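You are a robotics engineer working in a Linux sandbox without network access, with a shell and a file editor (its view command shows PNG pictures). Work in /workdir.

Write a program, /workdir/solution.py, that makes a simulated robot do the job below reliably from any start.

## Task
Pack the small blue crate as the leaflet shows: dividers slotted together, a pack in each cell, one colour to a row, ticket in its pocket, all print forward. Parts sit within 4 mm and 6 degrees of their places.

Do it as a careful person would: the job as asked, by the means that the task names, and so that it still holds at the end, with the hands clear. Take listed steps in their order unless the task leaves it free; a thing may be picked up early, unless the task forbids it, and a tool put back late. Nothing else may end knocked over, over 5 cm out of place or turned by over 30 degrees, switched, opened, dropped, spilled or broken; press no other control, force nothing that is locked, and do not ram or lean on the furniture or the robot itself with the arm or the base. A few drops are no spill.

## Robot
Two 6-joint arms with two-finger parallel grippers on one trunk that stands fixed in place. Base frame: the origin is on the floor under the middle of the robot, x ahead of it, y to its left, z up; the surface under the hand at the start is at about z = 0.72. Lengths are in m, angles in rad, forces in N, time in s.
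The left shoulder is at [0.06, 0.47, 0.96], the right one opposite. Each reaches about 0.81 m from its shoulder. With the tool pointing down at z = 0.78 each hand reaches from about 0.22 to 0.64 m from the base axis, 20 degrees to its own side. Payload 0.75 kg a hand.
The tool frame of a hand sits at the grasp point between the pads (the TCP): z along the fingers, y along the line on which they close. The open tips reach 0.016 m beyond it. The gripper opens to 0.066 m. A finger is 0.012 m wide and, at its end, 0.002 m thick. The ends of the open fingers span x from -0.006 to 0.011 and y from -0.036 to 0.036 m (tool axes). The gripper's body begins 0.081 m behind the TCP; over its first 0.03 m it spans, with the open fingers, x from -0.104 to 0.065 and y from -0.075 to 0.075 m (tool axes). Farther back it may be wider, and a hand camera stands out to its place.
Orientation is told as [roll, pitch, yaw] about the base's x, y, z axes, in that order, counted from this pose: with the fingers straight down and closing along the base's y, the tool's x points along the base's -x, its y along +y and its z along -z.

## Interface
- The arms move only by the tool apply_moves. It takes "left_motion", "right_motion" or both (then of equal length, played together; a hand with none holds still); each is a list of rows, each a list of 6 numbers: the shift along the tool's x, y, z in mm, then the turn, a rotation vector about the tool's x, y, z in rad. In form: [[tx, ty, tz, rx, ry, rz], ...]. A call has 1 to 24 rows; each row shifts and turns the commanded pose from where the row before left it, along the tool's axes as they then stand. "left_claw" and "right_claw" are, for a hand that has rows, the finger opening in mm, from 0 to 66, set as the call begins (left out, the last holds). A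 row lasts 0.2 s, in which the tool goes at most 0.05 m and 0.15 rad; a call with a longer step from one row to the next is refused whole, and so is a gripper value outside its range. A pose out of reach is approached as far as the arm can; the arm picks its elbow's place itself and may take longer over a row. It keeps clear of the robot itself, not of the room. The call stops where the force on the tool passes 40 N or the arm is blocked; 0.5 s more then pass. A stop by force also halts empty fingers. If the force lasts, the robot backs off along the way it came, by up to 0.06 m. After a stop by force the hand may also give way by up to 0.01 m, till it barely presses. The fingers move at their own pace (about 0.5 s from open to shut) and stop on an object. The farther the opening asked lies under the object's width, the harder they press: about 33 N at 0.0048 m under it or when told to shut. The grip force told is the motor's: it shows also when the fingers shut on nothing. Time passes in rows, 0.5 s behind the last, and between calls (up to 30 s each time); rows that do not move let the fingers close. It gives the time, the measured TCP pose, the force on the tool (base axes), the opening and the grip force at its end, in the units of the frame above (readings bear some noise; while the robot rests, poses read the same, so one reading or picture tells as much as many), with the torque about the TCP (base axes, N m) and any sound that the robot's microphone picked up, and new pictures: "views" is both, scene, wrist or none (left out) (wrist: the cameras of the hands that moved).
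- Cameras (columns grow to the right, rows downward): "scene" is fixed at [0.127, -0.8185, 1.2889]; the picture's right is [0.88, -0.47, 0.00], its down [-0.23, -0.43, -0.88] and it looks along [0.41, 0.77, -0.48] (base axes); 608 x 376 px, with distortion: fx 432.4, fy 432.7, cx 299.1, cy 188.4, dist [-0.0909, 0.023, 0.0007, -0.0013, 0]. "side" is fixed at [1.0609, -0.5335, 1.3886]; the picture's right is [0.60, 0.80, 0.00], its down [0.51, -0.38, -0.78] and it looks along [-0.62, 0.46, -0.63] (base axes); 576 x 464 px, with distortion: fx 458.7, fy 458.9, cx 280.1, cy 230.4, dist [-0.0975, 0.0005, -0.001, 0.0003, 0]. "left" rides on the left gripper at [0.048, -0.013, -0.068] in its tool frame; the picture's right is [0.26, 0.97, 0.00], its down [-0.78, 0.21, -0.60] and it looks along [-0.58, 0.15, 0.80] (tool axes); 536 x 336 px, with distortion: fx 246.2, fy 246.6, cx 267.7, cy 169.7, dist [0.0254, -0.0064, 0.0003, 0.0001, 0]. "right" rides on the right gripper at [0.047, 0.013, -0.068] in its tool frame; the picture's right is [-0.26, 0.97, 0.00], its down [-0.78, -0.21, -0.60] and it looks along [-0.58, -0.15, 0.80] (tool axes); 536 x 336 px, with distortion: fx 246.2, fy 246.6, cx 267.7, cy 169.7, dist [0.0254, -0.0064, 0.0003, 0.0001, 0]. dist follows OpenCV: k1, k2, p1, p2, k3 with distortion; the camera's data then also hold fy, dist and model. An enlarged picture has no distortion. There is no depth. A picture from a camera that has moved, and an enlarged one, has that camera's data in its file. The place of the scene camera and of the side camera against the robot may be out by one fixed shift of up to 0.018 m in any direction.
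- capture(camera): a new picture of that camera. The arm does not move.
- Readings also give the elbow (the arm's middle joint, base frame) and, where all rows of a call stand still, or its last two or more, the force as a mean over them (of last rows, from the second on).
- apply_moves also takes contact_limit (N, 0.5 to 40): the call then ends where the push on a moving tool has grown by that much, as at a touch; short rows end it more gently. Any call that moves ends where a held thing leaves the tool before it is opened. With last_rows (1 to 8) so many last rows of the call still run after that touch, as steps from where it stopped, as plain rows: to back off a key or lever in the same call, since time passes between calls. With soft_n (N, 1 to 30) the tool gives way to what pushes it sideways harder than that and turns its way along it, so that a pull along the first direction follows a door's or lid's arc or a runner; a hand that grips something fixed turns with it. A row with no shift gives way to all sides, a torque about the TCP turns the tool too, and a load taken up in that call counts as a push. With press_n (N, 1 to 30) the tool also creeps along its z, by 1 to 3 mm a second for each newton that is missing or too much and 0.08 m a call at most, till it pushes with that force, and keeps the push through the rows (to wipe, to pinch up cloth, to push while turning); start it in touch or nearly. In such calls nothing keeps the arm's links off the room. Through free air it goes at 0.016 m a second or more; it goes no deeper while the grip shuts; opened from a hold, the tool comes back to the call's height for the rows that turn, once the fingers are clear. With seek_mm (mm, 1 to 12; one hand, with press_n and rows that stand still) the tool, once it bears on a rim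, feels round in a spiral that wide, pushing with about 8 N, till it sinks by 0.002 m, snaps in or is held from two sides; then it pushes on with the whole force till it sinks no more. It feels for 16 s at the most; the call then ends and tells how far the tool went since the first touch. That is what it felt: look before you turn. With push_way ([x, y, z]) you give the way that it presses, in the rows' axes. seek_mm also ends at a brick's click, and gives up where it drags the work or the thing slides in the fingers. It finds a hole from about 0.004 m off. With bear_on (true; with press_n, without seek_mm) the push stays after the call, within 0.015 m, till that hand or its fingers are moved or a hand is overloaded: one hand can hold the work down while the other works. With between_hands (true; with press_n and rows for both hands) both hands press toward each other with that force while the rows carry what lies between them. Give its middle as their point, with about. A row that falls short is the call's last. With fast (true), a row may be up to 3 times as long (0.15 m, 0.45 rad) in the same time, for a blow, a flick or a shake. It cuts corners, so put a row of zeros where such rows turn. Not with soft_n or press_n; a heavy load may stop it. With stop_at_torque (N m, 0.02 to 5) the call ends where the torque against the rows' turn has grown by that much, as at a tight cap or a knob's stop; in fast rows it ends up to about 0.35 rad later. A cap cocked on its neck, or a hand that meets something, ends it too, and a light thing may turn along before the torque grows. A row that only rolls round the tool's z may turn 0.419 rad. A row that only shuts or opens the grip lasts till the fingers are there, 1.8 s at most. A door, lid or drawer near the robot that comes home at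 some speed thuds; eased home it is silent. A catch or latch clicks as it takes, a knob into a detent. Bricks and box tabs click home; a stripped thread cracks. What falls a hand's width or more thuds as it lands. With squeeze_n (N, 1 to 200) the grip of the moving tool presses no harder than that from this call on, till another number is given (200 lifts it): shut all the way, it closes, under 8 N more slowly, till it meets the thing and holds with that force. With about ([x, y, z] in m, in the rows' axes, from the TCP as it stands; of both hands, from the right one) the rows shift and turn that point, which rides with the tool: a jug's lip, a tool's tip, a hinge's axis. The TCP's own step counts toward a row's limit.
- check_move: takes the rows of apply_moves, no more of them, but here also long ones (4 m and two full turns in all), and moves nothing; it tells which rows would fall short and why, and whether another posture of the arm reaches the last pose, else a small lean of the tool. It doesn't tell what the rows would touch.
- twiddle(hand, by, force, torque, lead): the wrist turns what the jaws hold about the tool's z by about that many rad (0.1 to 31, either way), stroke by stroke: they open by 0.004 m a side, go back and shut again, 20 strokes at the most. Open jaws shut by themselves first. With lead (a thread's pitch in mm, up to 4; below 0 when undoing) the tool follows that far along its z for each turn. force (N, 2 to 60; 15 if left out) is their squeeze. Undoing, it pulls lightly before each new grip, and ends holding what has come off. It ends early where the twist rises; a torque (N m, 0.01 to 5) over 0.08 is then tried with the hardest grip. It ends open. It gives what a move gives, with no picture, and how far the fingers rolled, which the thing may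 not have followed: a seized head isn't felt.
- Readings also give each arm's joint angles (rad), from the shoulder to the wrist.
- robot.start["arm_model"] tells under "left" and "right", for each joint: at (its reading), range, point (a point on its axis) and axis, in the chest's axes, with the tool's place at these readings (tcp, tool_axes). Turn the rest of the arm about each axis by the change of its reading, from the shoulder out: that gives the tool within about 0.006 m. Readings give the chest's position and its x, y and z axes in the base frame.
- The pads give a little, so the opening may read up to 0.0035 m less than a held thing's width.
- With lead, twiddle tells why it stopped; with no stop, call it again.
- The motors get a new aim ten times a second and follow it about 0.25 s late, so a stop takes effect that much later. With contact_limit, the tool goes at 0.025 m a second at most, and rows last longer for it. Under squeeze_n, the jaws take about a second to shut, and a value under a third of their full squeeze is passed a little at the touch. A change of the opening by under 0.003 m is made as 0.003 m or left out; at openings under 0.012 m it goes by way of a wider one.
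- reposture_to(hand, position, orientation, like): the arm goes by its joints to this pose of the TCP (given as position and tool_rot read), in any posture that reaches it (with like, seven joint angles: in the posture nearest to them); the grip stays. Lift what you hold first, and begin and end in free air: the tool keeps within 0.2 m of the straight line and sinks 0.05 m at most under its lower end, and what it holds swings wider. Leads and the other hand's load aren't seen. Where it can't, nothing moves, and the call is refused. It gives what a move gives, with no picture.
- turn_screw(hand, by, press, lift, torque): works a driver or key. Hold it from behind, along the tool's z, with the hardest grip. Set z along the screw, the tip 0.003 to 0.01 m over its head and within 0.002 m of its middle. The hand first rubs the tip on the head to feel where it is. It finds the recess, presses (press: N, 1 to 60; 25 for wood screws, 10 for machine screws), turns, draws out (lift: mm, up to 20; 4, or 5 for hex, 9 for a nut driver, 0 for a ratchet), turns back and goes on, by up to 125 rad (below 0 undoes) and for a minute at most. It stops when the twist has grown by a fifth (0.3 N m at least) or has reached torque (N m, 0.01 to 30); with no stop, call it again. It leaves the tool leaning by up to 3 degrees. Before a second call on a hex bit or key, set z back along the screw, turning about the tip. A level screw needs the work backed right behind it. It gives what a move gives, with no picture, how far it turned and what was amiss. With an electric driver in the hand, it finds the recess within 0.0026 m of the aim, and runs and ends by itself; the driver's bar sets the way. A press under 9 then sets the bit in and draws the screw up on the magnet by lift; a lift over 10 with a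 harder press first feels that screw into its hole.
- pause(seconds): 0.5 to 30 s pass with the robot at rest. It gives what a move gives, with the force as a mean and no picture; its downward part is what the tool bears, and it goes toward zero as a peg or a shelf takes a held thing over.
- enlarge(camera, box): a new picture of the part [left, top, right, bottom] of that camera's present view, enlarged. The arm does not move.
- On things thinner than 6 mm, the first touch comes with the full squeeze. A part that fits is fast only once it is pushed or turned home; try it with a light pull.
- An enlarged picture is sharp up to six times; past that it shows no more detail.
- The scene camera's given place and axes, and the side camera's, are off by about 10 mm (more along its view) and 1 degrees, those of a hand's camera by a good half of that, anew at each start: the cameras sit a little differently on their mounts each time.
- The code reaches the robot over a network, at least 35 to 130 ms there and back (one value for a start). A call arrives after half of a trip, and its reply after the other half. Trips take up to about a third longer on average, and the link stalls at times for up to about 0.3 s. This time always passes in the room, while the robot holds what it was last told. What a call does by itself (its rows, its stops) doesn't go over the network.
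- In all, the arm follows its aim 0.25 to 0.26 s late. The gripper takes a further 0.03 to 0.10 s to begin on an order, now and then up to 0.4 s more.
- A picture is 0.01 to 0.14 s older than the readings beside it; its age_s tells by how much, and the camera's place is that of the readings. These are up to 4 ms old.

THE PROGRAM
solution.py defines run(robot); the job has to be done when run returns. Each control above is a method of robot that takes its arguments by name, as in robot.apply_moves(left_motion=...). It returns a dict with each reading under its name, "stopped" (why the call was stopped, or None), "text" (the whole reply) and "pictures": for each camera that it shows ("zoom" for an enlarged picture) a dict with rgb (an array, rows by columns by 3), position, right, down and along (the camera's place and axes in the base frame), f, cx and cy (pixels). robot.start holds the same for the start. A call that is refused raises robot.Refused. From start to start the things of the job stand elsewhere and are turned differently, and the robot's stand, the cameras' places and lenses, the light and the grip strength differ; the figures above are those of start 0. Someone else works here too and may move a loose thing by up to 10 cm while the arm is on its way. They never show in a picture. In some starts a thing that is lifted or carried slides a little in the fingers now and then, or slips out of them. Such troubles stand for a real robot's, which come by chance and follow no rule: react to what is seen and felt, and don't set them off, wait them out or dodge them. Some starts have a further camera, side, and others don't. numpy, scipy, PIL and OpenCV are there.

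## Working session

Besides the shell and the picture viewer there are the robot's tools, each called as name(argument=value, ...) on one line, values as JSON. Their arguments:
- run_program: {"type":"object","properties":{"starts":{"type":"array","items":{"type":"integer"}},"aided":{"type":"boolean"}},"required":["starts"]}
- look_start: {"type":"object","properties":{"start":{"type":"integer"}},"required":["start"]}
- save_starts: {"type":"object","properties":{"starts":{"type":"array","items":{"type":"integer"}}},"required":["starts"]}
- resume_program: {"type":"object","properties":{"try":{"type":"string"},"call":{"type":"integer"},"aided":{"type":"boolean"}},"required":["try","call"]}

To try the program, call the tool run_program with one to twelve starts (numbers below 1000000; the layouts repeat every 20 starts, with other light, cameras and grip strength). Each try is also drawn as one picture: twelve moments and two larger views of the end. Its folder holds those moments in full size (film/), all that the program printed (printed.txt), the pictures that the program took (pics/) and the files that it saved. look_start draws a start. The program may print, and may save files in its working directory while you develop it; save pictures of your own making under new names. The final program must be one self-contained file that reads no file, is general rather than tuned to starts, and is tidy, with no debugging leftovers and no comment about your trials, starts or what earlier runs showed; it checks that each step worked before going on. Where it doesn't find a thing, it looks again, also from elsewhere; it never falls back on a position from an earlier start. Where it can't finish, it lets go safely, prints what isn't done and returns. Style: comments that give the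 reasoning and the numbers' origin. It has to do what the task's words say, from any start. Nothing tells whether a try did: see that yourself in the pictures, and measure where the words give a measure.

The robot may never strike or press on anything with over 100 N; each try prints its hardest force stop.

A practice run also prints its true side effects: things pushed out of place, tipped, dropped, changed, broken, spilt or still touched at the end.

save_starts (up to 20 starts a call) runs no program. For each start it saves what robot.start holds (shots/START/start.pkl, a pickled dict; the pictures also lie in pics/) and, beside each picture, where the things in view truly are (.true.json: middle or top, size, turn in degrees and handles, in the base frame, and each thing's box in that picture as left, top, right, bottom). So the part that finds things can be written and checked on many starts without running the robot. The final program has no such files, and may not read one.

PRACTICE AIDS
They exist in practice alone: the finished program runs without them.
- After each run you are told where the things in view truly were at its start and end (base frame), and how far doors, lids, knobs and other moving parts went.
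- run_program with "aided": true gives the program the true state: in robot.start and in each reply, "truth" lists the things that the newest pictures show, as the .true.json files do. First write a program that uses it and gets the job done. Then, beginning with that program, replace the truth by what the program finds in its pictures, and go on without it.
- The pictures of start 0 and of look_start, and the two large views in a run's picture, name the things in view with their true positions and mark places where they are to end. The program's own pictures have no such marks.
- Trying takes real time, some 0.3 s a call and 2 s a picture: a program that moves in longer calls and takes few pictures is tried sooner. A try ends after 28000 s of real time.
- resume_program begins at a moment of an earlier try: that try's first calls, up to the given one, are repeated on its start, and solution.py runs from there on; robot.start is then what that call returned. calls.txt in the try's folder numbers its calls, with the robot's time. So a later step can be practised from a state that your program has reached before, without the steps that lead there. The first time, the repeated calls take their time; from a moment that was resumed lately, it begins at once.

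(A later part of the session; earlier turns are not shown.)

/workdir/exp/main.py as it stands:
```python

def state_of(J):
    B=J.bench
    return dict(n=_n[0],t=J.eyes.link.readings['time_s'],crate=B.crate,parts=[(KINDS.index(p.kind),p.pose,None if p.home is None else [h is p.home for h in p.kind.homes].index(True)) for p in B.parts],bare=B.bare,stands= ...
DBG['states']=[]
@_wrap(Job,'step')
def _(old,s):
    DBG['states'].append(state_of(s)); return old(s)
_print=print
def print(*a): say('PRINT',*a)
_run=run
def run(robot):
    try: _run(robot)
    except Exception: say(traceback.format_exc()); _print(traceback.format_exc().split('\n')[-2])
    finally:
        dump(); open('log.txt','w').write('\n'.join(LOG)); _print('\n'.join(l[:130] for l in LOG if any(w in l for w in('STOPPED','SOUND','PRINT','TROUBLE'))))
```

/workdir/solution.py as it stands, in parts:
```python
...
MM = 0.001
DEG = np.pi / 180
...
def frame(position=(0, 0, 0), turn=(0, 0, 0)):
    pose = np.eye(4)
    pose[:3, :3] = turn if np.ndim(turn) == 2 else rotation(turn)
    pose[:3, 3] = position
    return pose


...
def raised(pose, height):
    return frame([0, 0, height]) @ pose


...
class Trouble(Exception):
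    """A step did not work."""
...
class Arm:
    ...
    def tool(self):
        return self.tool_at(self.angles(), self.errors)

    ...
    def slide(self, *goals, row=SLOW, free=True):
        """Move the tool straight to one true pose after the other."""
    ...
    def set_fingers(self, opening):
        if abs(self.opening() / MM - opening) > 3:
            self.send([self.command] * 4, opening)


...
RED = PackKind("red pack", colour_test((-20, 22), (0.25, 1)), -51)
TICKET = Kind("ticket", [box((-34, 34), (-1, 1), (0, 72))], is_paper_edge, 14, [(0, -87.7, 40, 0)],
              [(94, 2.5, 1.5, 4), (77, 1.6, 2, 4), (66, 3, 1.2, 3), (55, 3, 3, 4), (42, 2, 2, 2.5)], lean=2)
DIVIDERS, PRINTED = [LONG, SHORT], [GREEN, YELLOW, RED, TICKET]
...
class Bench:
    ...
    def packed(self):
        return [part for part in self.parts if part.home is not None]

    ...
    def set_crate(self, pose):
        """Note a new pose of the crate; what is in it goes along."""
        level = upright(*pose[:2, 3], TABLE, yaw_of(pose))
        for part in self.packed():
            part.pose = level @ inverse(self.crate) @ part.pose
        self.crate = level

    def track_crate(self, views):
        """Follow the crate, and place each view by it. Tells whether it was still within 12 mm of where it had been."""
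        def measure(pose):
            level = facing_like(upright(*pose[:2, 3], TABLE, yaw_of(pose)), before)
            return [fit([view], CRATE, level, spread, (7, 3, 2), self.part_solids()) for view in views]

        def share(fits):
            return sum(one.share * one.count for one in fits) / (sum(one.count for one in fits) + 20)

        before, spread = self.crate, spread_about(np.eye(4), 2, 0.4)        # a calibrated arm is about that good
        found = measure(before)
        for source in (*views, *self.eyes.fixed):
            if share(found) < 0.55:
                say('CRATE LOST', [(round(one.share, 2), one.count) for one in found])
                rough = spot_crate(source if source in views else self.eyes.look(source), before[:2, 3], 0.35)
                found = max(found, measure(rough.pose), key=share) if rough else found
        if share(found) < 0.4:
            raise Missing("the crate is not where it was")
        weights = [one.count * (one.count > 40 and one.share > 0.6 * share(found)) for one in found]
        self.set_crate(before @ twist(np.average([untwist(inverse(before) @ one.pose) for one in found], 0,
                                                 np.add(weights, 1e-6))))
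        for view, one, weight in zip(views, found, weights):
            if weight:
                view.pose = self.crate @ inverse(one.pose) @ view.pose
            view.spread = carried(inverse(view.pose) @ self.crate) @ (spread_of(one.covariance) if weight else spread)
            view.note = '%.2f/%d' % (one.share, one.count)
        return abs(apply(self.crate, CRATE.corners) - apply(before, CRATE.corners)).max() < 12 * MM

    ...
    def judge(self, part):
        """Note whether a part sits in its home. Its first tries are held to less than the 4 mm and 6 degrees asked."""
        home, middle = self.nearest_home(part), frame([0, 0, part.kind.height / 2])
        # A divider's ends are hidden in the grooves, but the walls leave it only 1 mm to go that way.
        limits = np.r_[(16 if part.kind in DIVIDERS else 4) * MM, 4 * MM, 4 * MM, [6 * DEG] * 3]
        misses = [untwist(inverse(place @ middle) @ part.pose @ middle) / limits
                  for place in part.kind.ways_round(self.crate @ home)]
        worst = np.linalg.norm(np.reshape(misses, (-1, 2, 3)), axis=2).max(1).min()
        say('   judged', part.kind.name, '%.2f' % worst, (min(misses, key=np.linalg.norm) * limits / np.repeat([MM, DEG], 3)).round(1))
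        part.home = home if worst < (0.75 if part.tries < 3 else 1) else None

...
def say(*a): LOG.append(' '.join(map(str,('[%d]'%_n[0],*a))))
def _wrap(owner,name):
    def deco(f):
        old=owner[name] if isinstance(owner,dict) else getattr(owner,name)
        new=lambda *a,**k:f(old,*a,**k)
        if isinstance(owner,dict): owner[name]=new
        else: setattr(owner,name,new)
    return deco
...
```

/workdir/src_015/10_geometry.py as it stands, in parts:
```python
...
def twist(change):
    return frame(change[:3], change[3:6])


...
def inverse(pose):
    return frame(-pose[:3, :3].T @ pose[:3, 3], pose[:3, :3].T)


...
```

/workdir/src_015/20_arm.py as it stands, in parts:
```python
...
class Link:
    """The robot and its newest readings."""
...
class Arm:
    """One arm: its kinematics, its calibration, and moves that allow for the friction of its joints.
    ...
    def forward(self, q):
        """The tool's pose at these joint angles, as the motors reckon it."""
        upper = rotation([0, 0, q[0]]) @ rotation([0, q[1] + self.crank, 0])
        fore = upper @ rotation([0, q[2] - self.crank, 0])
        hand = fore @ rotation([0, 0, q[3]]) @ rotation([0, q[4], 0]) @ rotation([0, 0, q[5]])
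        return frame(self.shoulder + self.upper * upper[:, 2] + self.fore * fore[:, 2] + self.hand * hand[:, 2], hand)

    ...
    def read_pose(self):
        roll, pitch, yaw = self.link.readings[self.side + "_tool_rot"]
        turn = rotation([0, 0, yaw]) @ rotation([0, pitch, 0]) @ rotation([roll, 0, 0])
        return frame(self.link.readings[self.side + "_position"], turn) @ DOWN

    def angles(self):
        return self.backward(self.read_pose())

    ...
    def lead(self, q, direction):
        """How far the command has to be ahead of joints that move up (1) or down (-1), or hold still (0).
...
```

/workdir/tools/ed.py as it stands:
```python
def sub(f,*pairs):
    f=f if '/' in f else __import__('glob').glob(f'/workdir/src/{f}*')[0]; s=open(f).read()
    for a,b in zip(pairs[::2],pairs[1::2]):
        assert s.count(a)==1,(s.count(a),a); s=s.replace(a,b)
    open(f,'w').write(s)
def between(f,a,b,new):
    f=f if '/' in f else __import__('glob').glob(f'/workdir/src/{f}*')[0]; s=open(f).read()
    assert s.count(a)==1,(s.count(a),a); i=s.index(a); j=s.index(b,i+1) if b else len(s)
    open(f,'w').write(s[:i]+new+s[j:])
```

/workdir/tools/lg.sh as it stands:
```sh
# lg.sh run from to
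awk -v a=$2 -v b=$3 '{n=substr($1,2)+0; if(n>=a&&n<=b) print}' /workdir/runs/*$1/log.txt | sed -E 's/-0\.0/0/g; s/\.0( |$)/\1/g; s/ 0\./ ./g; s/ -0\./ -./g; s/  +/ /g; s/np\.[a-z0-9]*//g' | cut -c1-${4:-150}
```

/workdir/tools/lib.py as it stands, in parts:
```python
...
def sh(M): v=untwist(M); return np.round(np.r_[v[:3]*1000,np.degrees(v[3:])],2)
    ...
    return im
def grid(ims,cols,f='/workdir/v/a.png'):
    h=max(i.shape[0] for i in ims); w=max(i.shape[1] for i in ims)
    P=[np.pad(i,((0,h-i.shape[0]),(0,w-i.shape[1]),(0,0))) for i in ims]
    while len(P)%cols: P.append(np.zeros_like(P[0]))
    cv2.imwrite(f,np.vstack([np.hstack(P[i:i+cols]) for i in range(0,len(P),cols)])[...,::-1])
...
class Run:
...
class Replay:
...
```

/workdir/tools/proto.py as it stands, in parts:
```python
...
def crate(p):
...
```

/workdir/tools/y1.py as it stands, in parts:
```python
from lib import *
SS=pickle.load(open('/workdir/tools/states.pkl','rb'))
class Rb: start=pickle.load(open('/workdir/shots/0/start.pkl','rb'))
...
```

```bash
cd /workdir && cat > /tmp/e3.py <<'EOF'
import sys; sys.path.insert(0,'/workdir/tools')
from ed import *
sub('40',"(0, -87.7, 40, 0)","(0, -87.4, 40, 0)")
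sub('60','''        # A divider's ends are hidden in the grooves, but the walls leave it only 1 mm to go that way.
        limits = np.r_[(16 if part.kind in DIVIDERS else 4) * MM, 4 * MM, 4 * MM, [6 * DEG] * 3]
''','''        # A divider's ends are hidden in the grooves, but the walls leave it only 1 mm to go that way;
        # likewise the pocket leaves the ticket only 2 mm across.
        limits = np.r_[np.array([16 if part.kind in DIVIDERS else 4, 6 if part.kind is TICKET else 4, 4]) * MM,
                       [6 * DEG] * 3]
''',"[(round(one.share, 2), one.count) for one in found]","' '.join('%.2f/%d' % (one.share, one.count) for one in found)")
EOF
python3 /tmp/e3.py; cat mk.sh; cat > exp/inject.py <<'EOF'
MOST_SETBACKS=14
_F=dict(done=set())
def _once(k):
    if k in _F['done']: return False
    _F['done'].add(k); say('TROUBLE INJECT',k); return True
@_wrap(Hand,'lower')
def _(old,s,place,stages,stage):
    k=s.part.kind; n=len(s.bench.packed())
    if len(stages)>1 and n in (0,3,8,13) and (_once(('back',n)) or _once(('back2',n))):
        old(s,place,stages[:2],0); raise Trouble('injected')
    return old(s,place,stages,stage)
@_wrap(Hand,'take')
def _(old,s,part,grip):
    B=s.bench; n=len(B.packed())
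    if n==4 and _once('tray'):
        for p in B.parts:
            if p.kind.is_pack: p.pose=frame([-.03,.04,0])@p.pose
    old(s,part,grip)
    if n in (2,11) and _once(('crate',n)): B.set_crate(frame([-.04,-.05 if n==2 else .06,0])@B.crate@frame(turn=[0,0,.25]))
    if n in (6,) and _once(('slip',n)):
        s.arm.slide(raised(s.arm.tool(),.025)); s.arm.set_fingers(12); s.arm.slide(raised(s.arm.tool(),.02)); s.arm.set_fingers(0)
EOF
sh mk.sh; cat exp/inject.py >> solution.py; python3 -c "import solution"
```

```text
cd /workdir; cat src/*.py exp/debug.py exp/main.py > solution.py; python -m pyflakes solution.py 2>/dev/null | grep -v redefinition; python -m py_compile solution.py
```

run_program(starts=[154,155,156,157,158,159])

```text
start 154: the program ran to its end; ended at 2152 s after 1271 calls; force stops 0; side effects: none; picture: runs/016_start154/film.png
truly, at the start (base frame, m): small crate middle [0.403, -0.053, 0.764], turned -85.0 degrees; long divider middle [0.385, -0.273, 0.765], turned 7.0 degrees; short divider middle [0.395, -0.352, 0.765], turned 7.0 degrees; long divider middle [0.39, -0.313, 0.765], turned 7.0 degrees; short divider middle [0.4, -0.392, 0.765], turned 7.0 degrees; order ticket middle [0.405, -0.432, 0.766], turned 7.0 degrees; garlic pack middle [0.344, 0.276, 0.794], turned -85.0 degrees; garlic pack middle [0.434, 0.179, 0.794], turned -83.0 degrees; garlic pack middle [0.254, 0.373, 0.794], turned -86.0 degrees; salted pack middle [0.409, 0.391, 0.794], turned -80.0 degrees; salted pack middle [0.279, 0.161, 0.794], turned -82.0 degrees; salted pack middle [0.332, 0.382, 0.794], turned -83.0 degrees; chilli pack middle [0.267, 0.267, 0.794], turned -80.0 degrees; chilli pack middle [0.356, 0.17, 0.794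], turned -86.0 degrees; chilli pack middle [0.421, 0.285, 0.794], turned -82.0 degrees; flavour tray middle [0.344, 0.276, 0.727], turned -83.0 degrees
truly, at the end (base frame, m): small crate middle [0.401, -0.05, 0.764], turned -86.0 degrees; long divider middle [0.431, -0.048, 0.761], turned -85.0 degrees; short divider middle [0.402, -0.004, 0.761], turned -176.0 degrees; long divider middle [0.381, -0.052, 0.761], turned -86.0 degrees; short divider middle [0.41, -0.096, 0.761], turned 4.0 degrees; order ticket middle [0.32, -0.057, 0.796], turned -86.0 degrees; garlic pack middle [0.458, -0.048, 0.794], turned -86.0 degrees; garlic pack middle [0.45, 0.048, 0.794], turned -86.0 degrees; garlic pack middle [0.464, -0.139, 0.794], turned -85.0 degrees; salted pack middle [0.412, -0.14, 0.794], turned -86.0 degrees; salted pack middle [0.4, 0.042, 0.794], turned -86.0 degrees; salted pack middle [0.404, -0.05, 0.794], turned -86.0 degrees; chilli pack middle [0.348, 0.038, 0.794], turned -86.0 degrees; chilli pack middle [0.356, -0.054, 0.794], turned -86.0 degrees; chilli pack middle [0.362, -0.147, 0.794], turned -86.0 degrees; bench scale tare button middle [0.474, 0.579, 0.747], slid to -0.0 (shut 0.0, open 0.002)
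truly, parts that move: bench scale tare button slides from 0 (shut) to 2 (open) mm: -0 at the start, -0 to -0 on the way, -0 at the end
[89] TROUBLE INJECT ('back', 0)
[106] TROUBLE injected
[108] TROUBLE INJECT ('back2', 0)
[122] PRINT Setback: injected.
[282] TROUBLE INJECT ('crate', 2)
[289] TROUBLE the crate has been moved
[338] TROUBLE INJECT ('back', 3)
[354] TROUBLE injected
[356] TROUBLE INJECT ('back2', 3)
[370] PRINT Setback: injected.
[468] TROUBLE INJECT tray
[472] PRINT Setback: a green pack is not where it was.
[595] TROUBLE INJECT ('slip', 6)
[602] TROUBLE a green pack is not in the fingers
[602] PRINT Setback: a green pack is not in the fingers.
[762] TROUBLE INJECT ('back', 8)
[777] TROUBLE injected
[779] TROUBLE INJECT ('back2', 8)
[796] PRINT Setback: injected.
[1006] TROUBLE INJECT ('crate', 11)
[1012] TROUBLE the crate has been moved
[1115] TROUBLE INJECT ('back', 13)
[1141] TROUBLE injected
[1143] TROUBLE INJECT ('back2', 13)
[1160] PRINT Setback: injected.
[1271] PRINT The crate is packed.

start 155: the program ran to its end; ended at 7855 s after 5020 calls; force stops 0; side effects: none; picture: runs/016_start155/film.png
truly, at the start (base frame, m): small crate middle [0.446, -0.06, 0.764], turned 177.0 degrees; long divider middle [0.419, -0.28, 0.765], turned 6.0 degrees; short divider middle [0.427, -0.36, 0.765], turned 6.0 degrees; long divider middle [0.423, -0.32, 0.765], turned 6.0 degrees; short divider middle [0.431, -0.4, 0.765], turned 6.0 degrees; order ticket middle [0.435, -0.44, 0.766], turned 6.0 degrees; garlic pack middle [0.394, 0.276, 0.794], turned -85.0 degrees; garlic pack middle [0.484, 0.179, 0.794], turned -83.0 degrees; garlic pack middle [0.304, 0.373, 0.794], turned -86.0 degrees; salted pack middle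 [0.459, 0.391, 0.794], turned -80.0 degrees; salted pack middle [0.329, 0.161, 0.794], turned -82.0 degrees; salted pack middle [0.382, 0.382, 0.794], turned -83.0 degrees; chilli pack middle [0.317, 0.267, 0.794], turned -80.0 degrees; chilli pack middle [0.406, 0.17, 0.794], turned -86.0 degrees; chilli pack middle [0.471, 0.285, 0.794], turned -82.0 degrees; flavour tray middle [0.394, 0.276, 0.727], turned -83.0 degrees
truly, at the end (base frame, m): small crate middle [0.435, -0.066, 0.764], turned -179.0 degrees; long divider middle [0.436, -0.096, 0.761], turned -179.0 degrees; short divider middle [0.482, -0.07, 0.761], turned -89.0 degrees; long divider middle [0.435, -0.044, 0.761], turned -179.0 degrees; short divider middle [0.39, -0.071, 0.761], turned -90.0 degrees; order ticket middle [0.42, -0.441, 0.766], turned 4.0 degrees; garlic pack middle [0.435, -0.121, 0.794], turned -180.0 degrees; garlic pack middle [0.528, -0.122, 0.794], turned -179.0 degrees; garlic pack middle [0.344, -0.124, 0.794], turned 180.0 degrees; salted pack middle [0.344, -0.071, 0.794], turned -180.0 degrees; salted pack middle [0.527, -0.068, 0.794], turned -179.0 degrees; salted pack middle [0.436, -0.069, 0.794], turned 180.0 degrees; chilli pack middle [0.526, -0.019, 0.794], turned -180.0 degrees; chilli pack middle [0.344, -0.021, 0.794], turned 180.0 degrees; chilli pack middle [0.436, -0.019, 0.794], turned -180.0 degrees; bench scale tare button middle [0.524, 0.579, 0.747], slid to -0.0 (shut 0.0, open 0.002)
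truly, parts that move: bench scale tare button slides from 0 (shut) to 2 (open) mm: -0 at the start, -0 to -0 on the way, -0 at the end
[88] TROUBLE INJECT ('back', 0)
[107] TROUBLE injected
[109] TROUBLE INJECT ('back2', 0)
[123] PRINT Setback: injected.
[278] TROUBLE INJECT ('crate', 2)
[284] TROUBLE the crate has been moved
[336] TROUBLE INJECT ('back', 3)
[353] TROUBLE injected
[355] TROUBLE INJECT ('back2', 3)
[369] PRINT Setback: injected.
[469] TROUBLE INJECT tray
[473] PRINT Setback: a green pack is not where it was.
[696] TROUBLE INJECT ('slip', 6)
[702] TROUBLE a green pack is not in the fingers
[702] PRINT Setback: a green pack is not in the fingers.
[893] TROUBLE INJECT ('back', 8)
[907] TROUBLE injected
[910] TROUBLE INJECT ('back2', 8)
[924] PRINT Setback: injected.
[1175] TROUBLE INJECT ('crate', 11)
[1183] TROUBLE the crate has been moved
[1373] TROUBLE INJECT ('back', 13)
[1531] TROUBLE a ticket does not go in
[1533] TROUBLE INJECT ('back2', 13)
[1691] PRINT Setback: a ticket does not go in.
[1936] TROUBLE a ticket does not go in
[2129] PRINT Setback: a ticket does not go in.
[2380] TROUBLE a ticket does not go in
[2573] PRINT Setback: a ticket does not go in.
[2817] TROUBLE a ticket does not go in
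[3011] PRINT Setback: a ticket does not go in.
[3265] TROUBLE a ticket does not go in
[3459] PRINT Setback: a ticket does not go in.
[3700] TROUBLE a ticket does not go in
[3894] PRINT Setback: a ticket does not go in.
[4137] TROUBLE a ticket does not go in
[4137] PRINT Setback: a ticket does not go in.
[4382] TROUBLE a ticket does not go in
[4576] PRINT Setback: a ticket does not go in.
[4816] TROUBLE a ticket does not go in
[5010] PRINT Setback: a ticket does not go in.
[5020] PRINT Not done. Not in place: 1 x ticket.

start 156: the program ran to its end; ended at 2028 s after 1225 calls; force stops 0; side effects: none; picture: runs/016_start156/film.png
truly, at the start (base frame, m): small crate middle [0.361, -0.01, 0.764], turned -83.0 degrees; long divider middle [0.387, -0.22, 0.765], turned -1.0 degrees; short divider middle [0.386, -0.3, 0.765], turned -1.0 degrees; long divider middle [0.387, -0.26, 0.765], turned -1.0 degrees; short divider middle [0.385, -0.34, 0.765], turned -1.0 degrees; order ticket middle [0.384, -0.38, 0.766], turned -1.0 degrees; garlic pack middle [0.343, 0.329, 0.794], turned -84.0 degrees; garlic pack middle [0.433, 0.233, 0.794], turned -83.0 degrees; garlic pack middle [0.252, 0.426, 0.794], turned -86.0 degrees; salted pack middle [0.407, 0.445, 0.794], turned -80.0 degrees; salted pack middle [0.279, 0.213, 0.794], turned -81.0 degrees; salted pack middle [0.329, 0.435, 0.794], turned -83.0 degrees; chilli pack middle [0.265, 0.32, 0.794], turned -80.0 degrees; chilli pack middle [0.356, 0.223, 0.794], turned -86.0 degrees; chilli pack middle [0.42, 0.339, 0.794], turned -81.0 degrees; flavour tray middle [0.343, 0.329, 0.727], turned -83.0 degrees
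truly, at the end (base frame, m): small crate middle [0.36, -0.01, 0.764], turned -83.0 degrees; long divider middle [0.339, -0.012, 0.761], turned 97.0 degrees; short divider middle [0.359, 0.037, 0.761], turned -173.0 degrees; long divider middle [0.389, -0.006, 0.761], turned -83.0 degrees; short divider middle [0.369, -0.054, 0.761], turned 7.0 degrees; order ticket middle [0.278, -0.019, 0.796], turned -83.0 degrees; garlic pack middle [0.426, -0.093, 0.794], turned 97.0 degrees; garlic pack middle [0.416, -0.001, 0.794], turned -83.0 degrees; garlic pack middle [0.404, 0.089, 0.794], turned -83.0 degrees; salted pack middle [0.354, 0.082, 0.794], turned -83.0 degrees; salted pack middle [0.366, -0.008, 0.794], turned -83.0 degrees; salted pack middle [0.376, -0.1, 0.794], turned -83.0 degrees; chilli pack middle [0.304, 0.076, 0.794], turned -83.0 degrees; chilli pack middle [0.325, -0.105, 0.794], turned -83.0 degrees; chilli pack middle [0.314, -0.014, 0.794], turned -83.0 degrees; bench scale tare button middle [0.474, 0.629, 0.747], slid to -0.0 (shut 0.0, open 0.002)
truly, parts that move: bench scale tare button slides from 0 (shut) to 2 (open) mm: -0 at the start, -0 to -0 on the way, -0 at the end
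[94] TROUBLE INJECT ('back', 0)
[109] TROUBLE injected
[111] TROUBLE INJECT ('back2', 0)
[125] PRINT Setback: injected.
[288] TROUBLE INJECT ('crate', 2)
[295] TROUBLE the crate has been moved
[346] TROUBLE INJECT ('back', 3)
[360] TROUBLE injected
[362] TROUBLE INJECT ('back2', 3)
[377] PRINT Setback: injected.
[476] TROUBLE INJECT tray
[480] PRINT Setback: a green pack is not where it was.
[625] TROUBLE INJECT ('slip', 6)
[631] TROUBLE a green pack is not in the fingers
[631] PRINT Setback: a green pack is not in the fingers.
[760] TROUBLE INJECT ('back', 8)
[779] TROUBLE injected
[781] TROUBLE INJECT ('back2', 8)
[798] PRINT Setback: injected.
[969] TROUBLE INJECT ('crate', 11)
[975] TROUBLE the crate has been moved
[1056] TROUBLE INJECT ('back', 13)
[1072] TROUBLE injected
[1074] TROUBLE INJECT ('back2', 13)
[1101] PRINT Setback: injected.
[1225] PRINT The crate is packed.

start 157: the program ran to its end; ended at 2560 s after 1473 calls; force stops 0; side effects: none; picture: runs/016_start157/film.png
truly, at the start (base frame, m): small crate middle [0.364, -0.132, 0.764], turned -7.0 degrees; long divider middle [0.411, -0.311, 0.765], turned 4.0 degrees; short divider middle [0.417, -0.391, 0.765], turned 4.0 degrees; long divider middle [0.414, -0.351, 0.765], turned 4.0 degrees; short divider middle [0.42, -0.431, 0.765], turned 4.0 degrees; order ticket middle [0.423, -0.472, 0.766], turned 4.0 degrees; garlic pack middle [0.343, 0.248, 0.794], turned -82.0 degrees; garlic pack middle [0.437, 0.156, 0.794], turned -80.0 degrees; garlic pack middle [0.248, 0.34, 0.794], turned -83.0 degrees; salted pack middle [0.401, 0.366, 0.794], turned -77.0 degrees; salted pack middle [0.284, 0.129, 0.794], turned -79.0 degrees; salted pack middle [0.325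, 0.353, 0.794], turned -80.0 degrees; chilli pack middle [0.266, 0.235, 0.794], turned -77.0 degrees; chilli pack middle [0.361, 0.142, 0.794], turned -83.0 degrees; chilli pack middle [0.419, 0.261, 0.794], turned -79.0 degrees; flavour tray middle [0.343, 0.248, 0.727], turned -80.0 degrees
truly, at the end (base frame, m): small crate middle [0.326, -0.034, 0.764], turned 2.0 degrees; long divider middle [0.326, -0.055, 0.761], turned 2.0 degrees; short divider middle [0.372, -0.028, 0.761], turned 92.0 degrees; long divider middle [0.325, -0.004, 0.761], turned 2.0 degrees; short divider middle [0.28, -0.031, 0.761], turned 92.0 degrees; order ticket middle [0.329, -0.118, 0.796], turned 2.0 degrees; garlic pack middle [0.324, 0.021, 0.794], turned 2.0 degrees; garlic pack middle [0.232, 0.019, 0.794], turned 2.0 degrees; garlic pack middle [0.415, 0.025, 0.794], turned 2.0 degrees; salted pack middle [0.235, -0.032, 0.794], turned 2.0 degrees; salted pack middle [0.327, -0.029, 0.794], turned 2.0 degrees; salted pack middle [0.416, -0.027, 0.794], turned 2.0 degrees; chilli pack middle [0.236, -0.083, 0.794], turned 2.0 degrees; chilli pack middle [0.328, -0.081, 0.794], turned 2.0 degrees; chilli pack middle [0.42, -0.077, 0.794], turned 2.0 degrees; stiff open pouch middle [0.475, 0.76, 0.815], turned -95.0 degrees
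truly, parts that move: bench scale power button slides from 0 (shut) to 2 (open) mm: -0 at the start, -0 to -0 on the way, -0 at the end; bench scale tare button slides from 0 (shut) to 2 (open) mm: -0 at the start, -0 to -0 on the way, -0 at the end
[111] TROUBLE INJECT ('back', 0)
[126] TROUBLE injected
[128] TROUBLE INJECT ('back2', 0)
[145] PRINT Setback: injected.
[318] TROUBLE INJECT ('crate', 2)
[324] TROUBLE the crate has been moved
[376] TROUBLE INJECT ('back', 3)
[391] TROUBLE injected
[393] TROUBLE INJECT ('back2', 3)
[407] PRINT Setback: injected.
[559] TROUBLE INJECT tray
[563] PRINT Setback: a green pack is not where it was.
[702] TROUBLE INJECT ('slip', 6)
[708] TROUBLE a green pack is not in the fingers
[708] PRINT Setback: a green pack is not in the fingers.
[780] PRINT Setback: no green pack is left standing.
[910] TROUBLE INJECT ('back', 8)
[925] TROUBLE injected
[926] TROUBLE INJECT ('back2', 8)
[940] PRINT Setback: injected.
[1184] TROUBLE INJECT ('crate', 11)
[1191] TROUBLE the crate has been moved
[1284] TROUBLE INJECT ('back', 13)
[1299] TROUBLE injected
[1301] TROUBLE INJECT ('back2', 13)
[1316] PRINT Setback: injected.
[1473] PRINT The crate is packed.

start 158: the program ran to its end; ended at 7196 s after 4656 calls; force stops 0; side effects: none; picture: runs/016_start158/film.png
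truly, at the start (base frame, m): small crate middle [0.409, 0.029, 0.764], turned 8.0 degrees; long divider middle [0.454, -0.228, 0.765], turned -11.0 degrees; short divider middle [0.439, -0.307, 0.765], turned -11.0 degrees; long divider middle [0.446, -0.267, 0.765], turned -11.0 degrees; short divider middle [0.431, -0.346, 0.765], turned -11.0 degrees; order ticket middle [0.423, -0.386, 0.766], turned -11.0 degrees; garlic pack middle [0.394, 0.326, 0.794], turned -85.0 degrees; garlic pack middle [0.484, 0.229, 0.794], turned -83.0 degrees; garlic pack middle [0.304, 0.423, 0.794], turned -86.0 degrees; salted pack middle [0.459, 0.441, 0.794], turned -80.0 degrees; salted pack middle [0.329, 0.211, 0.794], turned -82.0 degrees; salted pack middle [0.382, 0.432, 0.794], turned -83.0 degrees; chilli pack middle [0.317, 0.317, 0.794], turned -80.0 degrees; chilli pack middle [0.394, 0.221, 0.794], turned -91.0 degrees; chilli pack middle [0.471, 0.335, 0.794], turned -82.0 degrees; flavour tray middle [0.394, 0.326, 0.727], turned -83.0 degrees
truly, at the end (base frame, m): small crate middle [0.391, 0.013, 0.764], turned 7.0 degrees; long divider middle [0.387, 0.042, 0.761], turned -173.0 degrees; short divider middle [0.437, 0.023, 0.761], turned -83.0 degrees; long divider middle [0.394, -0.008, 0.761], turned -173.0 degrees; short divider middle [0.345, 0.011, 0.761], turned -83.0 degrees; order ticket middle [0.422, -0.393, 0.766], turned -11.0 degrees; garlic pack middle [0.383, 0.069, 0.794], turned 7.0 degrees; garlic pack middle [0.292, 0.057, 0.794], turned 7.0 degrees; garlic pack middle [0.476, 0.079, 0.794], turned 7.0 degrees; salted pack middle [0.298, 0.007, 0.794], turned 7.0 degrees; salted pack middle [0.389, 0.019, 0.794], turned 7.0 degrees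; salted pack middle [0.481, 0.027, 0.794], turned 7.0 degrees; chilli pack middle [0.488, -0.023, 0.794], turned 7.0 degrees; chilli pack middle [0.388, 0.238, 0.794], turned -83.0 degrees; chilli pack middle [0.471, 0.335, 0.794], turned -82.0 degrees; bench scale tare button middle [0.524, 0.629, 0.747], slid to -0.0 (shut 0.0, open 0.002)
truly, parts that move: bench scale tare button slides from 0 (shut) to 2 (open) mm: -0 at the start, -0 to -0 on the way, -0 at the end
[91] TROUBLE INJECT ('back', 0)
[108] TROUBLE injected
[110] TROUBLE INJECT ('back2', 0)
[126] PRINT Setback: injected.
[295] TROUBLE INJECT ('crate', 2)
[301] TROUBLE the crate has been moved
[367] TROUBLE INJECT ('back', 3)
[384] TROUBLE injected
[386] TROUBLE INJECT ('back2', 3)
[402] PRINT Setback: injected.
[512] TROUBLE INJECT tray
[516] PRINT Setback: a green pack is not where it was.
[633] TROUBLE INJECT ('slip', 6)
[639] TROUBLE a green pack is not in the fingers
[639] PRINT Setback: a green pack is not in the fingers.
[823] TROUBLE INJECT ('back', 8)
[855] TROUBLE injected
[857] TROUBLE INJECT ('back2', 8)
[912] PRINT Setback: injected.
[1148] TROUBLE a yellow pack does not go in
[1312] PRINT Setback: a yellow pack does not go in.
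[1531] TROUBLE a yellow pack does not go in
[1702] PRINT Setback: a yellow pack does not go in.
[1917] TROUBLE a yellow pack does not go in
[2080] PRINT Setback: a yellow pack does not go in.
[2584] TROUBLE a red pack does not go in
[2745] PRINT Setback: a red pack does not go in.
[2862] TROUBLE INJECT ('crate', 11)
[2868] TROUBLE the crate has been moved
[3040] PRINT Setback: a red pack does not go in.
[3263] TROUBLE a red pack does not go in
[3435] PRINT Setback: a red pack does not go in.
[3659] TROUBLE a red pack does not go in
[3831] PRINT Setback: a red pack does not go in.
[4058] TROUBLE a red pack does not go in
[4230] PRINT Setback: a red pack does not go in.
[4470] TROUBLE a red pack does not go in
[4642] PRINT Setback: a red pack does not go in.
[4656] PRINT Not done. Not in place: 2 x red pack, 1 x ticket.

start 159: the program ran to its end; ended at 2348 s after 1231 calls; force stops 0; side effects: none; picture: runs/016_start159/film.png
truly, at the start (base frame, m): small crate middle [0.424, 0.014, 0.764], turned -177.0 degrees; long divider middle [0.426, -0.169, 0.765], turned 3.0 degrees; short divider middle [0.43, -0.249, 0.765], turned 3.0 degrees; long divider middle [0.428, -0.209, 0.765], turned 3.0 degrees; short divider middle [0.432, -0.289, 0.765], turned 3.0 degrees; order ticket middle [0.434, -0.33, 0.766], turned 3.0 degrees; garlic pack middle [0.399, 0.399, 0.794], turned -78.0 degrees; garlic pack middle [0.499, 0.313, 0.794], turned -77.0 degrees; garlic pack middle [0.298, 0.486, 0.794], turned -80.0 degrees; salted pack middle [0.45, 0.521, 0.794], turned -74.0 degrees; salted pack middle [0.347, 0.277, 0.794], turned -75.0 degrees; salted pack middle [0.374, 0.504, 0.794], turned -77.0 degrees; chilli pack middle [0.323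, 0.382, 0.794], turned -74.0 degrees; chilli pack middle [0.423, 0.295, 0.794], turned -80.0 degrees; chilli pack middle [0.474, 0.417, 0.794], turned -75.0 degrees; flavour tray middle [0.399, 0.399, 0.727], turned -77.0 degrees
truly, at the end (base frame, m): small crate middle [0.401, -0.002, 0.764], turned -177.0 degrees; long divider middle [0.402, -0.032, 0.761], turned -177.0 degrees; short divider middle [0.355, -0.009, 0.761], turned -87.0 degrees; long divider middle [0.4, 0.019, 0.761], turned -177.0 degrees; short divider middle [0.448, -0.004, 0.761], turned -88.0 degrees; order ticket middle [0.396, 0.08, 0.796], turned -177.0 degrees; garlic pack middle [0.496, -0.053, 0.794], turned -177.0 degrees; garlic pack middle [0.312, -0.062, 0.794], turned -178.0 degrees; garlic pack middle [0.403, -0.056, 0.794], turned -178.0 degrees; salted pack middle [0.31, -0.01, 0.794], turned -178.0 degrees; salted pack middle [0.494, -0.003, 0.794], turned -178.0 degrees; salted pack middle [0.401, -0.005, 0.794], turned -178.0 degrees; chilli pack middle [0.492, 0.048, 0.794], turned -177.0 degrees; chilli pack middle [0.4, 0.044, 0.794], turned -177.0 degrees; chilli pack middle [0.307, 0.04, 0.794], turned -178.0 degrees; flavour tray middle [0.399, 0.399, 0.727], turned -77.0 degrees
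truly, parts that move: bench scale tare button slides from 0 (shut) to 2 (open) mm: -0 at the start, -0 to -0 on the way, -0 at the end
[103] TROUBLE INJECT ('back', 0)
[117] TROUBLE injected
[119] TROUBLE INJECT ('back2', 0)
[130] PRINT Setback: injected.
[266] TROUBLE INJECT ('crate', 2)
[271] TROUBLE the crate has been moved
[315] TROUBLE INJECT ('back', 3)
[328] TROUBLE injected
[330] TROUBLE INJECT ('back2', 3)
[345] PRINT Setback: injected.
[440] TROUBLE INJECT tray
[444] PRINT Setback: a green pack is not where it was.
[592] TROUBLE INJECT ('slip', 6)
[598] TROUBLE a green pack is not in the fingers
[598] PRINT Setback: a green pack is not in the fingers.
[724] TROUBLE INJECT ('back', 8)
[736] TROUBLE injected
[738] TROUBLE INJECT ('back2', 8)
[749] PRINT Setback: injected.
[902] TROUBLE INJECT ('crate', 11)
[907] TROUBLE the crate has been moved
[986] TROUBLE INJECT ('back', 13)
[1003] TROUBLE injected
[1003] PRINT Setback: injected.
[1061] TROUBLE INJECT ('back2', 13)
[1117] TROUBLE injected
[1117] PRINT Setback: injected.
[1231] PRINT The crate is packed.
```

```bash
cd /workdir/tools; sh lg.sh 016_start155 1360 1460 125; echo; sh lg.sh 016_start158 950 1060 125;  sh lg.sh 016_start158 2400 2500 125
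```

```text
[1362] stands -.3 -1.5 .2 -.2 .1 .3 .57 .25/28
[1373] TROUBLE INJECT ('back', 13)
[1377] aloft grip 4.7 0 2.4 0 .4 0 .61 .27/138 .53/62 .79/583 .70/312 .76/690
[1388] stage 0 4.3 0 -7.7 .4 0 .1 | grip 4.4 0 3 0 .4 0 .71 .58/128 .80/68 .78/560 .70/345 .76/706 room .13
[1399] stage 0 4 -1.7 -.2 .1 0 .3 | grip 4.2 0 2.6 0 .3 0 .72 .59/137 .71/80 .78/569 .70/343 .76/699 room .14
[1410] stage 0 3.7 -.4 -2.6 .1 .1 .4 | grip 4.5 0 2.9 0 .3 0 .73 .63/132 .77/69 .77/562 .73/355 .76/701 room .15
[1421] stage 0 3.5 -1 2 0 .1 .1 | grip 3.8 0 3.1 0 .3 0 .73 .60/138 .77/72 .77/564 .70/344 .77/706 room .14
[1432] stage 0 4.4 .5 -3.8 .2 -.1 .2 | grip 4.3 0 2.9 0 .3 0 .69 .58/132 .73/62 .77/566 .71/341 .76/696 room .15
[1443] stage 0 5.2 .7 -2.1 .5 -.2 .3 | grip 4 0 2.7 0 .3 0 .68 .51/135 .88/79 .77/564 .71/340 .77/712 room .14
[1454] stage 0 7 -.5 -6.7 .4 -.3 .3 | grip 4.1 0 2.5 0 .4 0 .70 .59/129 .79/69 .77/559 .69/333 .76/702 room .14

[970] yellow pack left from 335.4 209.7 726.3 .2 0 -81.4 to 0 0 6 0 0 0 grip -2.1 0 127.8 0 168 0
[975] stands 0 .7 .5 -.1 -.3 -.2 .72 .52/58
[983] aloft grip -.2 0 -.6 0 -.1 0 .71 .38/158 .68/203 .80/658 .74/825 .75/839
[994] stage 0 -5.7 .6 -4.6 .3 -.1 -.4 | grip .2 0 -.4 0 .1 0 .81 .47/149 .66/170 .81/674 .76/830 .78/874 room .42
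[1005] stage 0 -5.2 .3 -4.6 .1 .1 -.1 | grip .4 0 -.5 0 0 0 .86 .61/159 .65/169 .82/685 .76/827 .78/874 room .42
[1016] stage 0 -4.7 .6 -2.3 .3 -.1 .1 | grip .6 0 -.4 0 .1 0 .85 .63/157 .67/173 .81/676 .77/829 .79/874 room .41
[1027] stage 0 -5.6 -.7 .1 0 -.1 -.4 | grip .9 0 -.4 0 0 0 .86 .62/157 .71/186 .81/672 .77/836 .78/861 room .42
[1038] stage 0 -3.5 .1 -3.6 .2 0 -.2 | grip .5 0 -.8 0 0 0 .87 .65/165 .66/171 .83/686 .77/839 .78/866 room .42
[1049] stage 0 -4.9 .4 -2.1 .3 0 -.1 | grip .5 0 -.4 0 0 0 .86 .62/157 .69/176 .82/680 .77/828 .77/858 room .41
[1060] stage 0 -3.1 -1.2 -.8 -.1 -.2 -.6 | grip .5 0 -.4 0 .1 0 .85 .63/156 .68/176 .81/673 .77/831 .78/865 room .41
[2402] aloft grip .5 0 -.7 0 -.3 0 .81 .62/94 .00/0 .80/693 .74/809 .63/605
[2407] stage 0 .8 1.1 -.7 .1 .4 .2 | grip .8 0 -1.1 0 -.8 0 .69 .55/77 .00/0 .81/739 .77/840 .76/598 room .66
[2410] stands 1.9 .6 .3 0 -.4 -.3 .79 .71/64
[2411] red pack right from 254.2 158.3 720.3 0 0 99.9 to 92 -51 6 0 0 0 grip -26.1 0 127.1 0 156 0
[2418] stands 1.2 1.2 1 .1 -.2 .5 .92 .70/100
[2432] aloft grip 1.1 0 .3 0 .6 0 .79 .69/155 .77/24 .72/602 .74/794 .78/1036
[2443] stage 0 -4.6 2.1 -2.3 -.1 .2 .2 | grip .7 0 .2 0 .5 0 .85 .84/165 .88/23 .72/604 .76/787 .76/959 room .44
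[2454] stage 0 -4 .8 -3.6 -.1 .3 -.1 | grip .7 0 .1 0 .6 0 .84 .84/164 .89/24 .73/609 .77/795 .77/961 room .44
[2465] stage 0 -3.2 .8 -3.3 -.2 .2 .4 | grip 1 0 .2 0 .6 0 .83 .84/161 .88/23 .72/604 .77/794 .76/958 room .44
[2476] stage 0 -1.9 2.3 .6 .2 0 .4 | grip 1.3 0 -.1 0 .8 0 .85 .85/165 .88/22 .73/619 .76/805 .77/973 room .44
[2487] stage 0 -2.2 1.8 4.9 .3 -.2 0 | grip .8 0 0 0 .7 0 .83 .76/161 .88/22 .72/613 .76/799 .78/981 room .43
[2495] stage 0 -1.2 -.6 -2.8 -.3 .2 0 | grip .3 0 -1.3 0 .7 0 .83 .62/161 .85/23 .73/615 .76/799 .77/973 room .43
[2500] stage 1 -8.1 -1.1 .2 -.1 3.3 .1 | grip 1.6 0 -1 0 -2.7 0 .85 .86/165 .80/24 .74/636 .77/814 .77/966 room .42
```

```bash
cd /workdir/tools && cat x4.py; grep -n "green pack .* from\|print -" ../runs/016_start156/log.txt | cut -c1-130; sh lg.sh 016_start157 700 830 110 | grep -v "stage\|inspected\|judged"
```

```text
from lib import *
R=Run(sys.argv[1]); h=sys.argv[2]; n0,n1=int(sys.argv[3]),int(sys.argv[4])
L=Link(Replay(R)); a=Arm(L,h); a.errors=R.D['states'][0]['arms'][h][0]
print('lead_errors',[S['arms'][h][1]*1000 for S in R.D['states'] if S['n']<=n0][-1], 'crank',a.crank)
cmd=a.command; lastq=None
for n,name,k,r in R.calls:
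    L.readings.update(r)
    if h+'_motion' not in k: continue
    C=[]
    for row in k[h+'_motion']: cmd=cmd@twist(np.r_[np.array(row[:3])*MM,row[3:]]); C.append(cmd)
    if r['stopped']: cmd=a.read_pose()
    q=a.angles()
    if n0<=n<=n1:
        qf=a.backward(C[-1]); qc=a.backward(C[-2]) if len(C)>1 else qf
        print(n,len(C),'q',q[[1,2,4]].round(2),'cmd-q0',((qc-lastq)*1000).round().astype(int),'moved',((q-lastq)*1000).round().astype(int),'cmd-q',((qc-q)*1000).round().astype(int),'rest-q',((qf-q)*1000).round().astype(int)[1:3],(a.tool()[:3,3]*1000).round(1))
    lastq=q
82:[474] green pack left from 437.8 233.0 726.3 0.1 0.1 -83.0 to 0.0 51.0 6.0 0.0 0.0 0.0 grip -2.1 0.0 127.8 0.0 168.0 0.0
94:[528] green pack left from 437.7 233.8 726.3 0.1 0.1 -82.8 to 0.0 51.0 6.0 0.0 0.0 0.0 grip -2.1 0.0 127.8 0.0 168.0 0.0
102:[565] green pack left from 347.5 330.4 726.9 -0.0 -0.0 95.4 to 92.0 51.0 6.0 0.0 0.0 0.0 grip -5.9 0.0 126.1 0.0 144.0 0.0
111:[619] green pack left from 257.5 427.3 726.0 0.0 -0.1 -86.1 to -92.0 51.0 6.0 0.0 0.0 0.0 grip 0.0 0.0 128.0 0.0 180.0 0.0
118:[646]    inspected 0.90 0.82/544 print -0.56
120:[671] green pack left from 256.4 426.7 726.7 0.1 0.1 -86.3 to -92.0 51.0 6.0 0.0 0.0 0.0 grip 0.0 0.0 128.0 0.0 180.0 0.0
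151:[819]    inspected 0.91 0.84/552 print -0.59
220:[1128]    inspected 0.90 0.81/541 print -0.49
250:[1225]    inspected 0.92 0.81/551 print -0.49
[702] TROUBLE INJECT ('slip', 6)
[708] TROUBLE a green pack is not in the fingers
[708] PRINT Setback: a green pack is not in the fingers.
[740] CRATE LOST .49/217 .57/308
[740] CRATE LOST .49/223 .58/315
[740] CRATE LOST .49/223 .58/315
[741] CRATE LOST .49/223 .58/315
[778] CRATE LOST .60/91 .51/138
[778] CRATE LOST .60/91 .51/138
[778] CRATE LOST .60/91 .51/138
[779] CRATE LOST .71/106 .48/130
[780] PRINT Setback: no green pack is left standing.
[830] green pack left from 434.3 153.1 726.8 .2 .2 -80.1 to -92 51 6 0 0 0 grip 0 0 128 0 180 0
```

```bash
cd /workdir/tools && python3 x4.py 016_start158 left 978 1002; python3 x4.py 016_start155 left 1378 1396;  python3 x4.py 016_start155 right 1378 1396; python3 - <<'EOF'
from lib import *
R=Run('016_start158'); print(R.calls[985][3]['text'][:600])
EOF
```

```text
lead_errors [[ -1.13   1.59  -5.76   1.95   3.75  -7.24]
 [-15.72  -5.8   -8.02   1.34  -0.58 -14.32]] crank 0.19613863705591703
978 19 q [-0.04  1.79  1.28] cmd-q0 [ -10 -238 -317   71  516 -125] moved [  -8 -227 -298   69  520 -121] cmd-q [ -2 -11 -19   1  -4  -4] rest-q [  4 -15] [ 331.3  211.1 1014. ]
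979 18 q [0.71 0.66 1.69] cmd-q0 [ -320   779 -1178   347   433 -1895] moved [ -326   751 -1124   344   416 -1899] cmd-q [  6  28 -54   3  17   4] rest-q [  7 -49] [ 387.6   18.5 1011.3]
984 12 q [0.71 0.9  1.47] cmd-q0 [   1   20  210    1 -216  -33] moved [   0    1  240   -2 -220  -34] cmd-q [  1  19 -30   3   4   1] rest-q [ -2 -35] [388.5  16.5 938.5]
985 6 q [0.71 0.9  1.48] cmd-q0 [  5  21 -49  -4  15   4] moved [ 2  0 -4  0  4  3] cmd-q [  3  21 -44  -4  11   1] rest-q [  1 -39] [389.5  17.  939.6]
986 6 q [0.71 0.9  1.47] cmd-q0 [  3  20 -43  -4  10   0] moved [ 1 -1  2  2 -3 -5] cmd-q [  2  21 -45  -6  14   4] rest-q [  1 -40] [390.3  17.3 939.7]
987 6 q [0.72 0.89 1.48] cmd-q0 [  2  22 -47  -7  15   6] moved [ 0  3 -7 -3  2  1] cmd-q [  2  19 -40  -4  13   5] rest-q [ -2 -35] [390.5  16.2 939.9]
988 6 q [0.72 0.89 1.49] cmd-q0 [  2  18 -38  -3  14   5] moved [ 0  1 -5 -1 11  4] cmd-q [  2  17 -34  -2   3   1] rest-q [ -3 -29] [389.7  17.2 940.6]
989 6 q [0.72 0.9  1.47] cmd-q0 [  2  15 -30   2  -5   0] moved [ -1   0   8   3 -13  -3] cmd-q [  3  15 -38  -2   8   3] rest-q [ -5 -33] [390.4  16.6 938.2]
990 6 q [0.72 0.9  1.47] cmd-q0 [  3  14 -39  -6  13   3] moved [ 0 -1  5 -1 -1  1] cmd-q [  3  15 -44  -4  14   1] rest-q [ -5 -39] [389.6  17.2 936.9]
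995 7 q [0.72 0.9  1.48] cmd-q0 [ -1  19 -45  -6  15  -2] moved [-3  0 -6 -3  8 -3] cmd-q [  2  18 -39  -3   7   2] rest-q [ -2 -34] [387.6  16.2 938.4]
996 6 q [0.72 0.89 1.48] cmd-q0 [  6  20 -45  -3   9   4] moved [ 3  1 -9  2  0  3] cmd-q [  3  18 -37  -5   9   2] rest-q [ -2 -32] [390.2  15.9 940.4]
997 6 q [0.72 0.89 1.49] cmd-q0 [  4  17 -34  -6   8   1] moved [ 2 -2  1 -2  5  2] cmd-q [  2  19 -35  -4   4  -1] rest-q [ -1 -30] [390.2  17.2 941. ]
998 6 q [0.72 0.89 1.48] cmd-q0 [  2  19 -34  -4   2  -2] moved [ 1  2 -1 -2 -5 -1] cmd-q [  1  17 -33  -2   7  -1] rest-q [ -3 -28] [390.9  16.2 940.2]
999 6 q [0.72 0.89 1.48] cmd-q0 [  1  17 -33   1   9  -1] moved [ 0  1  0 -1  3  0] cmd-q [  1  16 -33   2   6  -1] rest-q [ -4 -28] [390.6  16.7 939.7]
1000 6 q [0.72 0.89 1.49] cmd-q0 [  1  15 -32   6   5  -1] moved [ 0  1 -2  4  2  0] cmd-q [  1  15 -30   2   4  -1] rest-q [ -6 -26] [391.1  17.  940.1]
1001 6 q [0.72 0.9  1.47] cmd-q0 [  1  14 -30  -5   3  -1] moved [  0  -2  14  -1 -11  -2] cmd-q [  2  17 -44  -4  14   2] rest-q [ -4 -39] [390.4  17.3 937.1]
lead_errors [[ 2.95 -3.7   8.76  3.6   1.73  1.72]
 [ 0.87 -6.98  3.44  3.44 -6.3  -0.62]] crank 0.19585537988687735
lead_errors [[  9.06   5.09   2.16  -4.24  -2.27  -1.41]
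 [ -1.62   3.43  -7.92  -2.38 -14.6   -3.83]] crank 0.19582418361819737
1378 11 q [0.98 0.62 1.36] cmd-q0 [ -6  75   0  -1 -86  13] moved [ -1  80  46   0 -85  22] cmd-q [ -5  -4 -45  -1  -2  -9] rest-q [ 20 -46] [446.7  23.7 884.6]
1379 6 q [1.   0.61 1.36] cmd-q0 [ -9  56 -64  10   0 -19] moved [ -3  21 -12   4   2 -10] cmd-q [ -6  35 -51   6  -2  -9] rest-q [ 11 -51] [447.9  23.2 875.5]
1380 6 q [1.   0.6  1.36] cmd-q0 [ -6  29 -44   5  -7  -1] moved [-4 -1 -8  3  3  2] cmd-q [ -2  30 -35   2  -9  -3] rest-q [  5 -35] [449.9  23.  878.8]
1381 6 q [1.   0.62 1.35] cmd-q0 [ -1  28 -34  -3 -10  -5] moved [  0   0  18   0 -15   2] cmd-q [ -1  29 -51  -4   4  -8] rest-q [  4 -51] [449.4  22.7 873.6]
1382 6 q [1.   0.63 1.34] cmd-q0 [  0  24 -48  -9   5  -5] moved [ 2  1  9 -7 -5  5] cmd-q [ -1  23 -57  -3  10  -9] rest-q [ -2 -57] [449.1  22.  870.3]
1383 7 q [1.   0.65 1.33] cmd-q0 [ -1  21 -55   7   8  -7] moved [ 2 -5 17  5 -9  6] cmd-q [ -2  26 -71   2  17 -13] rest-q [  1 -71] [446.8  22.1 867.8]
1384 7 q [1.   0.62 1.34] cmd-q0 [ -2  24 -67  -4  12 -11] moved [  1   4 -24  -5  10  -2] cmd-q [ -2  19 -43   0   2  -9] rest-q [ -5 -43] [448.6  23.7 873. ]
1389 7 q [1.   0.62 1.35] cmd-q0 [ -2  20 -35   8   1 -18] moved [ -1  -4  -1   6   3 -14] cmd-q [ -1  24 -35   2  -1  -5] rest-q [ -1 -34] [448.1  24.  875.3]
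1390 6 q [1.   0.61 1.36] cmd-q0 [ -4  26 -45   2   4  -5] moved [  0   2 -11  -2  11   3] cmd-q [ -4  24 -34   4  -7  -8] rest-q [ -1 -33] [448.4  23.6 877.5]
1391 6 q [1.   0.64 1.34] cmd-q0 [ -4  19 -25   4 -14  -5] moved [  0  -2  27   3 -19   7] cmd-q [ -4  21 -52   1   6 -12] rest-q [ -4 -51] [447.1  22.7 870. ]
1392 7 q [0.97 0.65 1.32] cmd-q0 [ -3 -34 -44  -9   1  -8] moved [  0 -25  16  -6 -13   2] cmd-q [ -3  -9 -60  -3  14 -10] rest-q [ 16 -59] [448.6  23.6 881. ]
1393 6 q [1.   0.6  1.36] cmd-q0 [ -4  53 -81   8  28 -15] moved [  0  25 -55   4  37  -6] cmd-q [ -4  28 -26   4  -9  -9] rest-q [  3 -25] [449.5  24.8 882.4]
1394 6 q [1.01 0.61 1.36] cmd-q0 [ -5  28 -21   5 -13 -12] moved [-1  6  9  1 -6  0] cmd-q [ -5  21 -31   4  -7 -11] rest-q [ -3 -30] [449.   23.7 875.4]
1395 6 q [1.   0.61 1.35] cmd-q0 [ -4 -36 -20   4 -12  -9] moved [ 0 -9  1  3 -2 -5] cmd-q [ -4 -27 -21   0 -11  -4] rest-q [ -2 -20] [448.6  25.  880.5]
time_s: 1734.3
left_position: [0.3882, 0.0252, 0.9392]
left_tool_rot: [0.024, -0.177, 0.122]
left_contact_force: [1.4, -1.6, -0.1]
left_moment: [0.06, 0.07, 0.01]
left_grip_width: 0.0032
left_grip_force: 26.2
left_joint angles: [0.997, 0.712, 0.0, 0.899, -0.169, 1.477, 1.131]
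left_elbow: [0.191, 0.2679, 1.148]
right_position: [0.3705, -0.3992, 1.0866]
right_tool_rot: [0.049, -0.794, 1.531]
right_contact_force: [0.4, -0.7, 0.8]
right_moment: [-0.02, 0.01, -0.05]
right_grip_width: 0.0658
right_grip_force: 0.0
right_joint angles: [-0.223, -0.113, 0.0, 1.813, 0.766, 1.658, -1.792]
right_elbow: [0.
```

```bash
cd /workdir/tools && cat > x8.py <<'EOF'
from lib import *
import matplotlib; matplotlib.use('Agg'); import matplotlib.pyplot as plt
fig,ax=plt.subplots(len(sys.argv)-1,2,figsize=(15,2.6*(len(sys.argv)-1)),squeeze=False)
for i,nm in enumerate(sys.argv[1:]):
  R=Run(nm)
  for j,h in enumerate(('left','right')):
    L=Link(Replay(R)); a=Arm(L,h); cmd=a.command; out=[]
    for n,name,k,r in R.calls:
        L.readings.update(r)
        if h+'_motion' not in k: continue
        for row in k[h+'_motion']: cmd=cmd@twist(np.r_[np.array(row[:3])*MM,row[3:]])
        if r['stopped']: cmd=a.read_pose()
        if len(k[h+'_motion'])<24:
            q=a.angles(); out.append([n,*sh(inverse(cmd)@a.forward(q+a.lead(q,np.zeros(6))))])
    out=np.array(out); ax[i,j].plot(out[:,0],out[:,1:4],'.',ms=2); ax[i,j].set_title(nm+h); ax[i,j].set_ylim(-15,15); ax[i,j].grid()
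plt.tight_layout(); plt.savefig('/workdir/v/a.png',dpi=90)
EOF
python3 x8.py 016_start158 016_start155 016_start154 015_start153 || echo nompl
```

```text
nomplTraceback (most recent call last):
  File "/workdir/tools/x8.py", line 2, in <module>
    import matplotlib; matplotlib.use('Agg'); import matplotlib.pyplot as plt
    ^^^^^^^^^^^^^^^^^
ModuleNotFoundError: No module named 'matplotlib'
```

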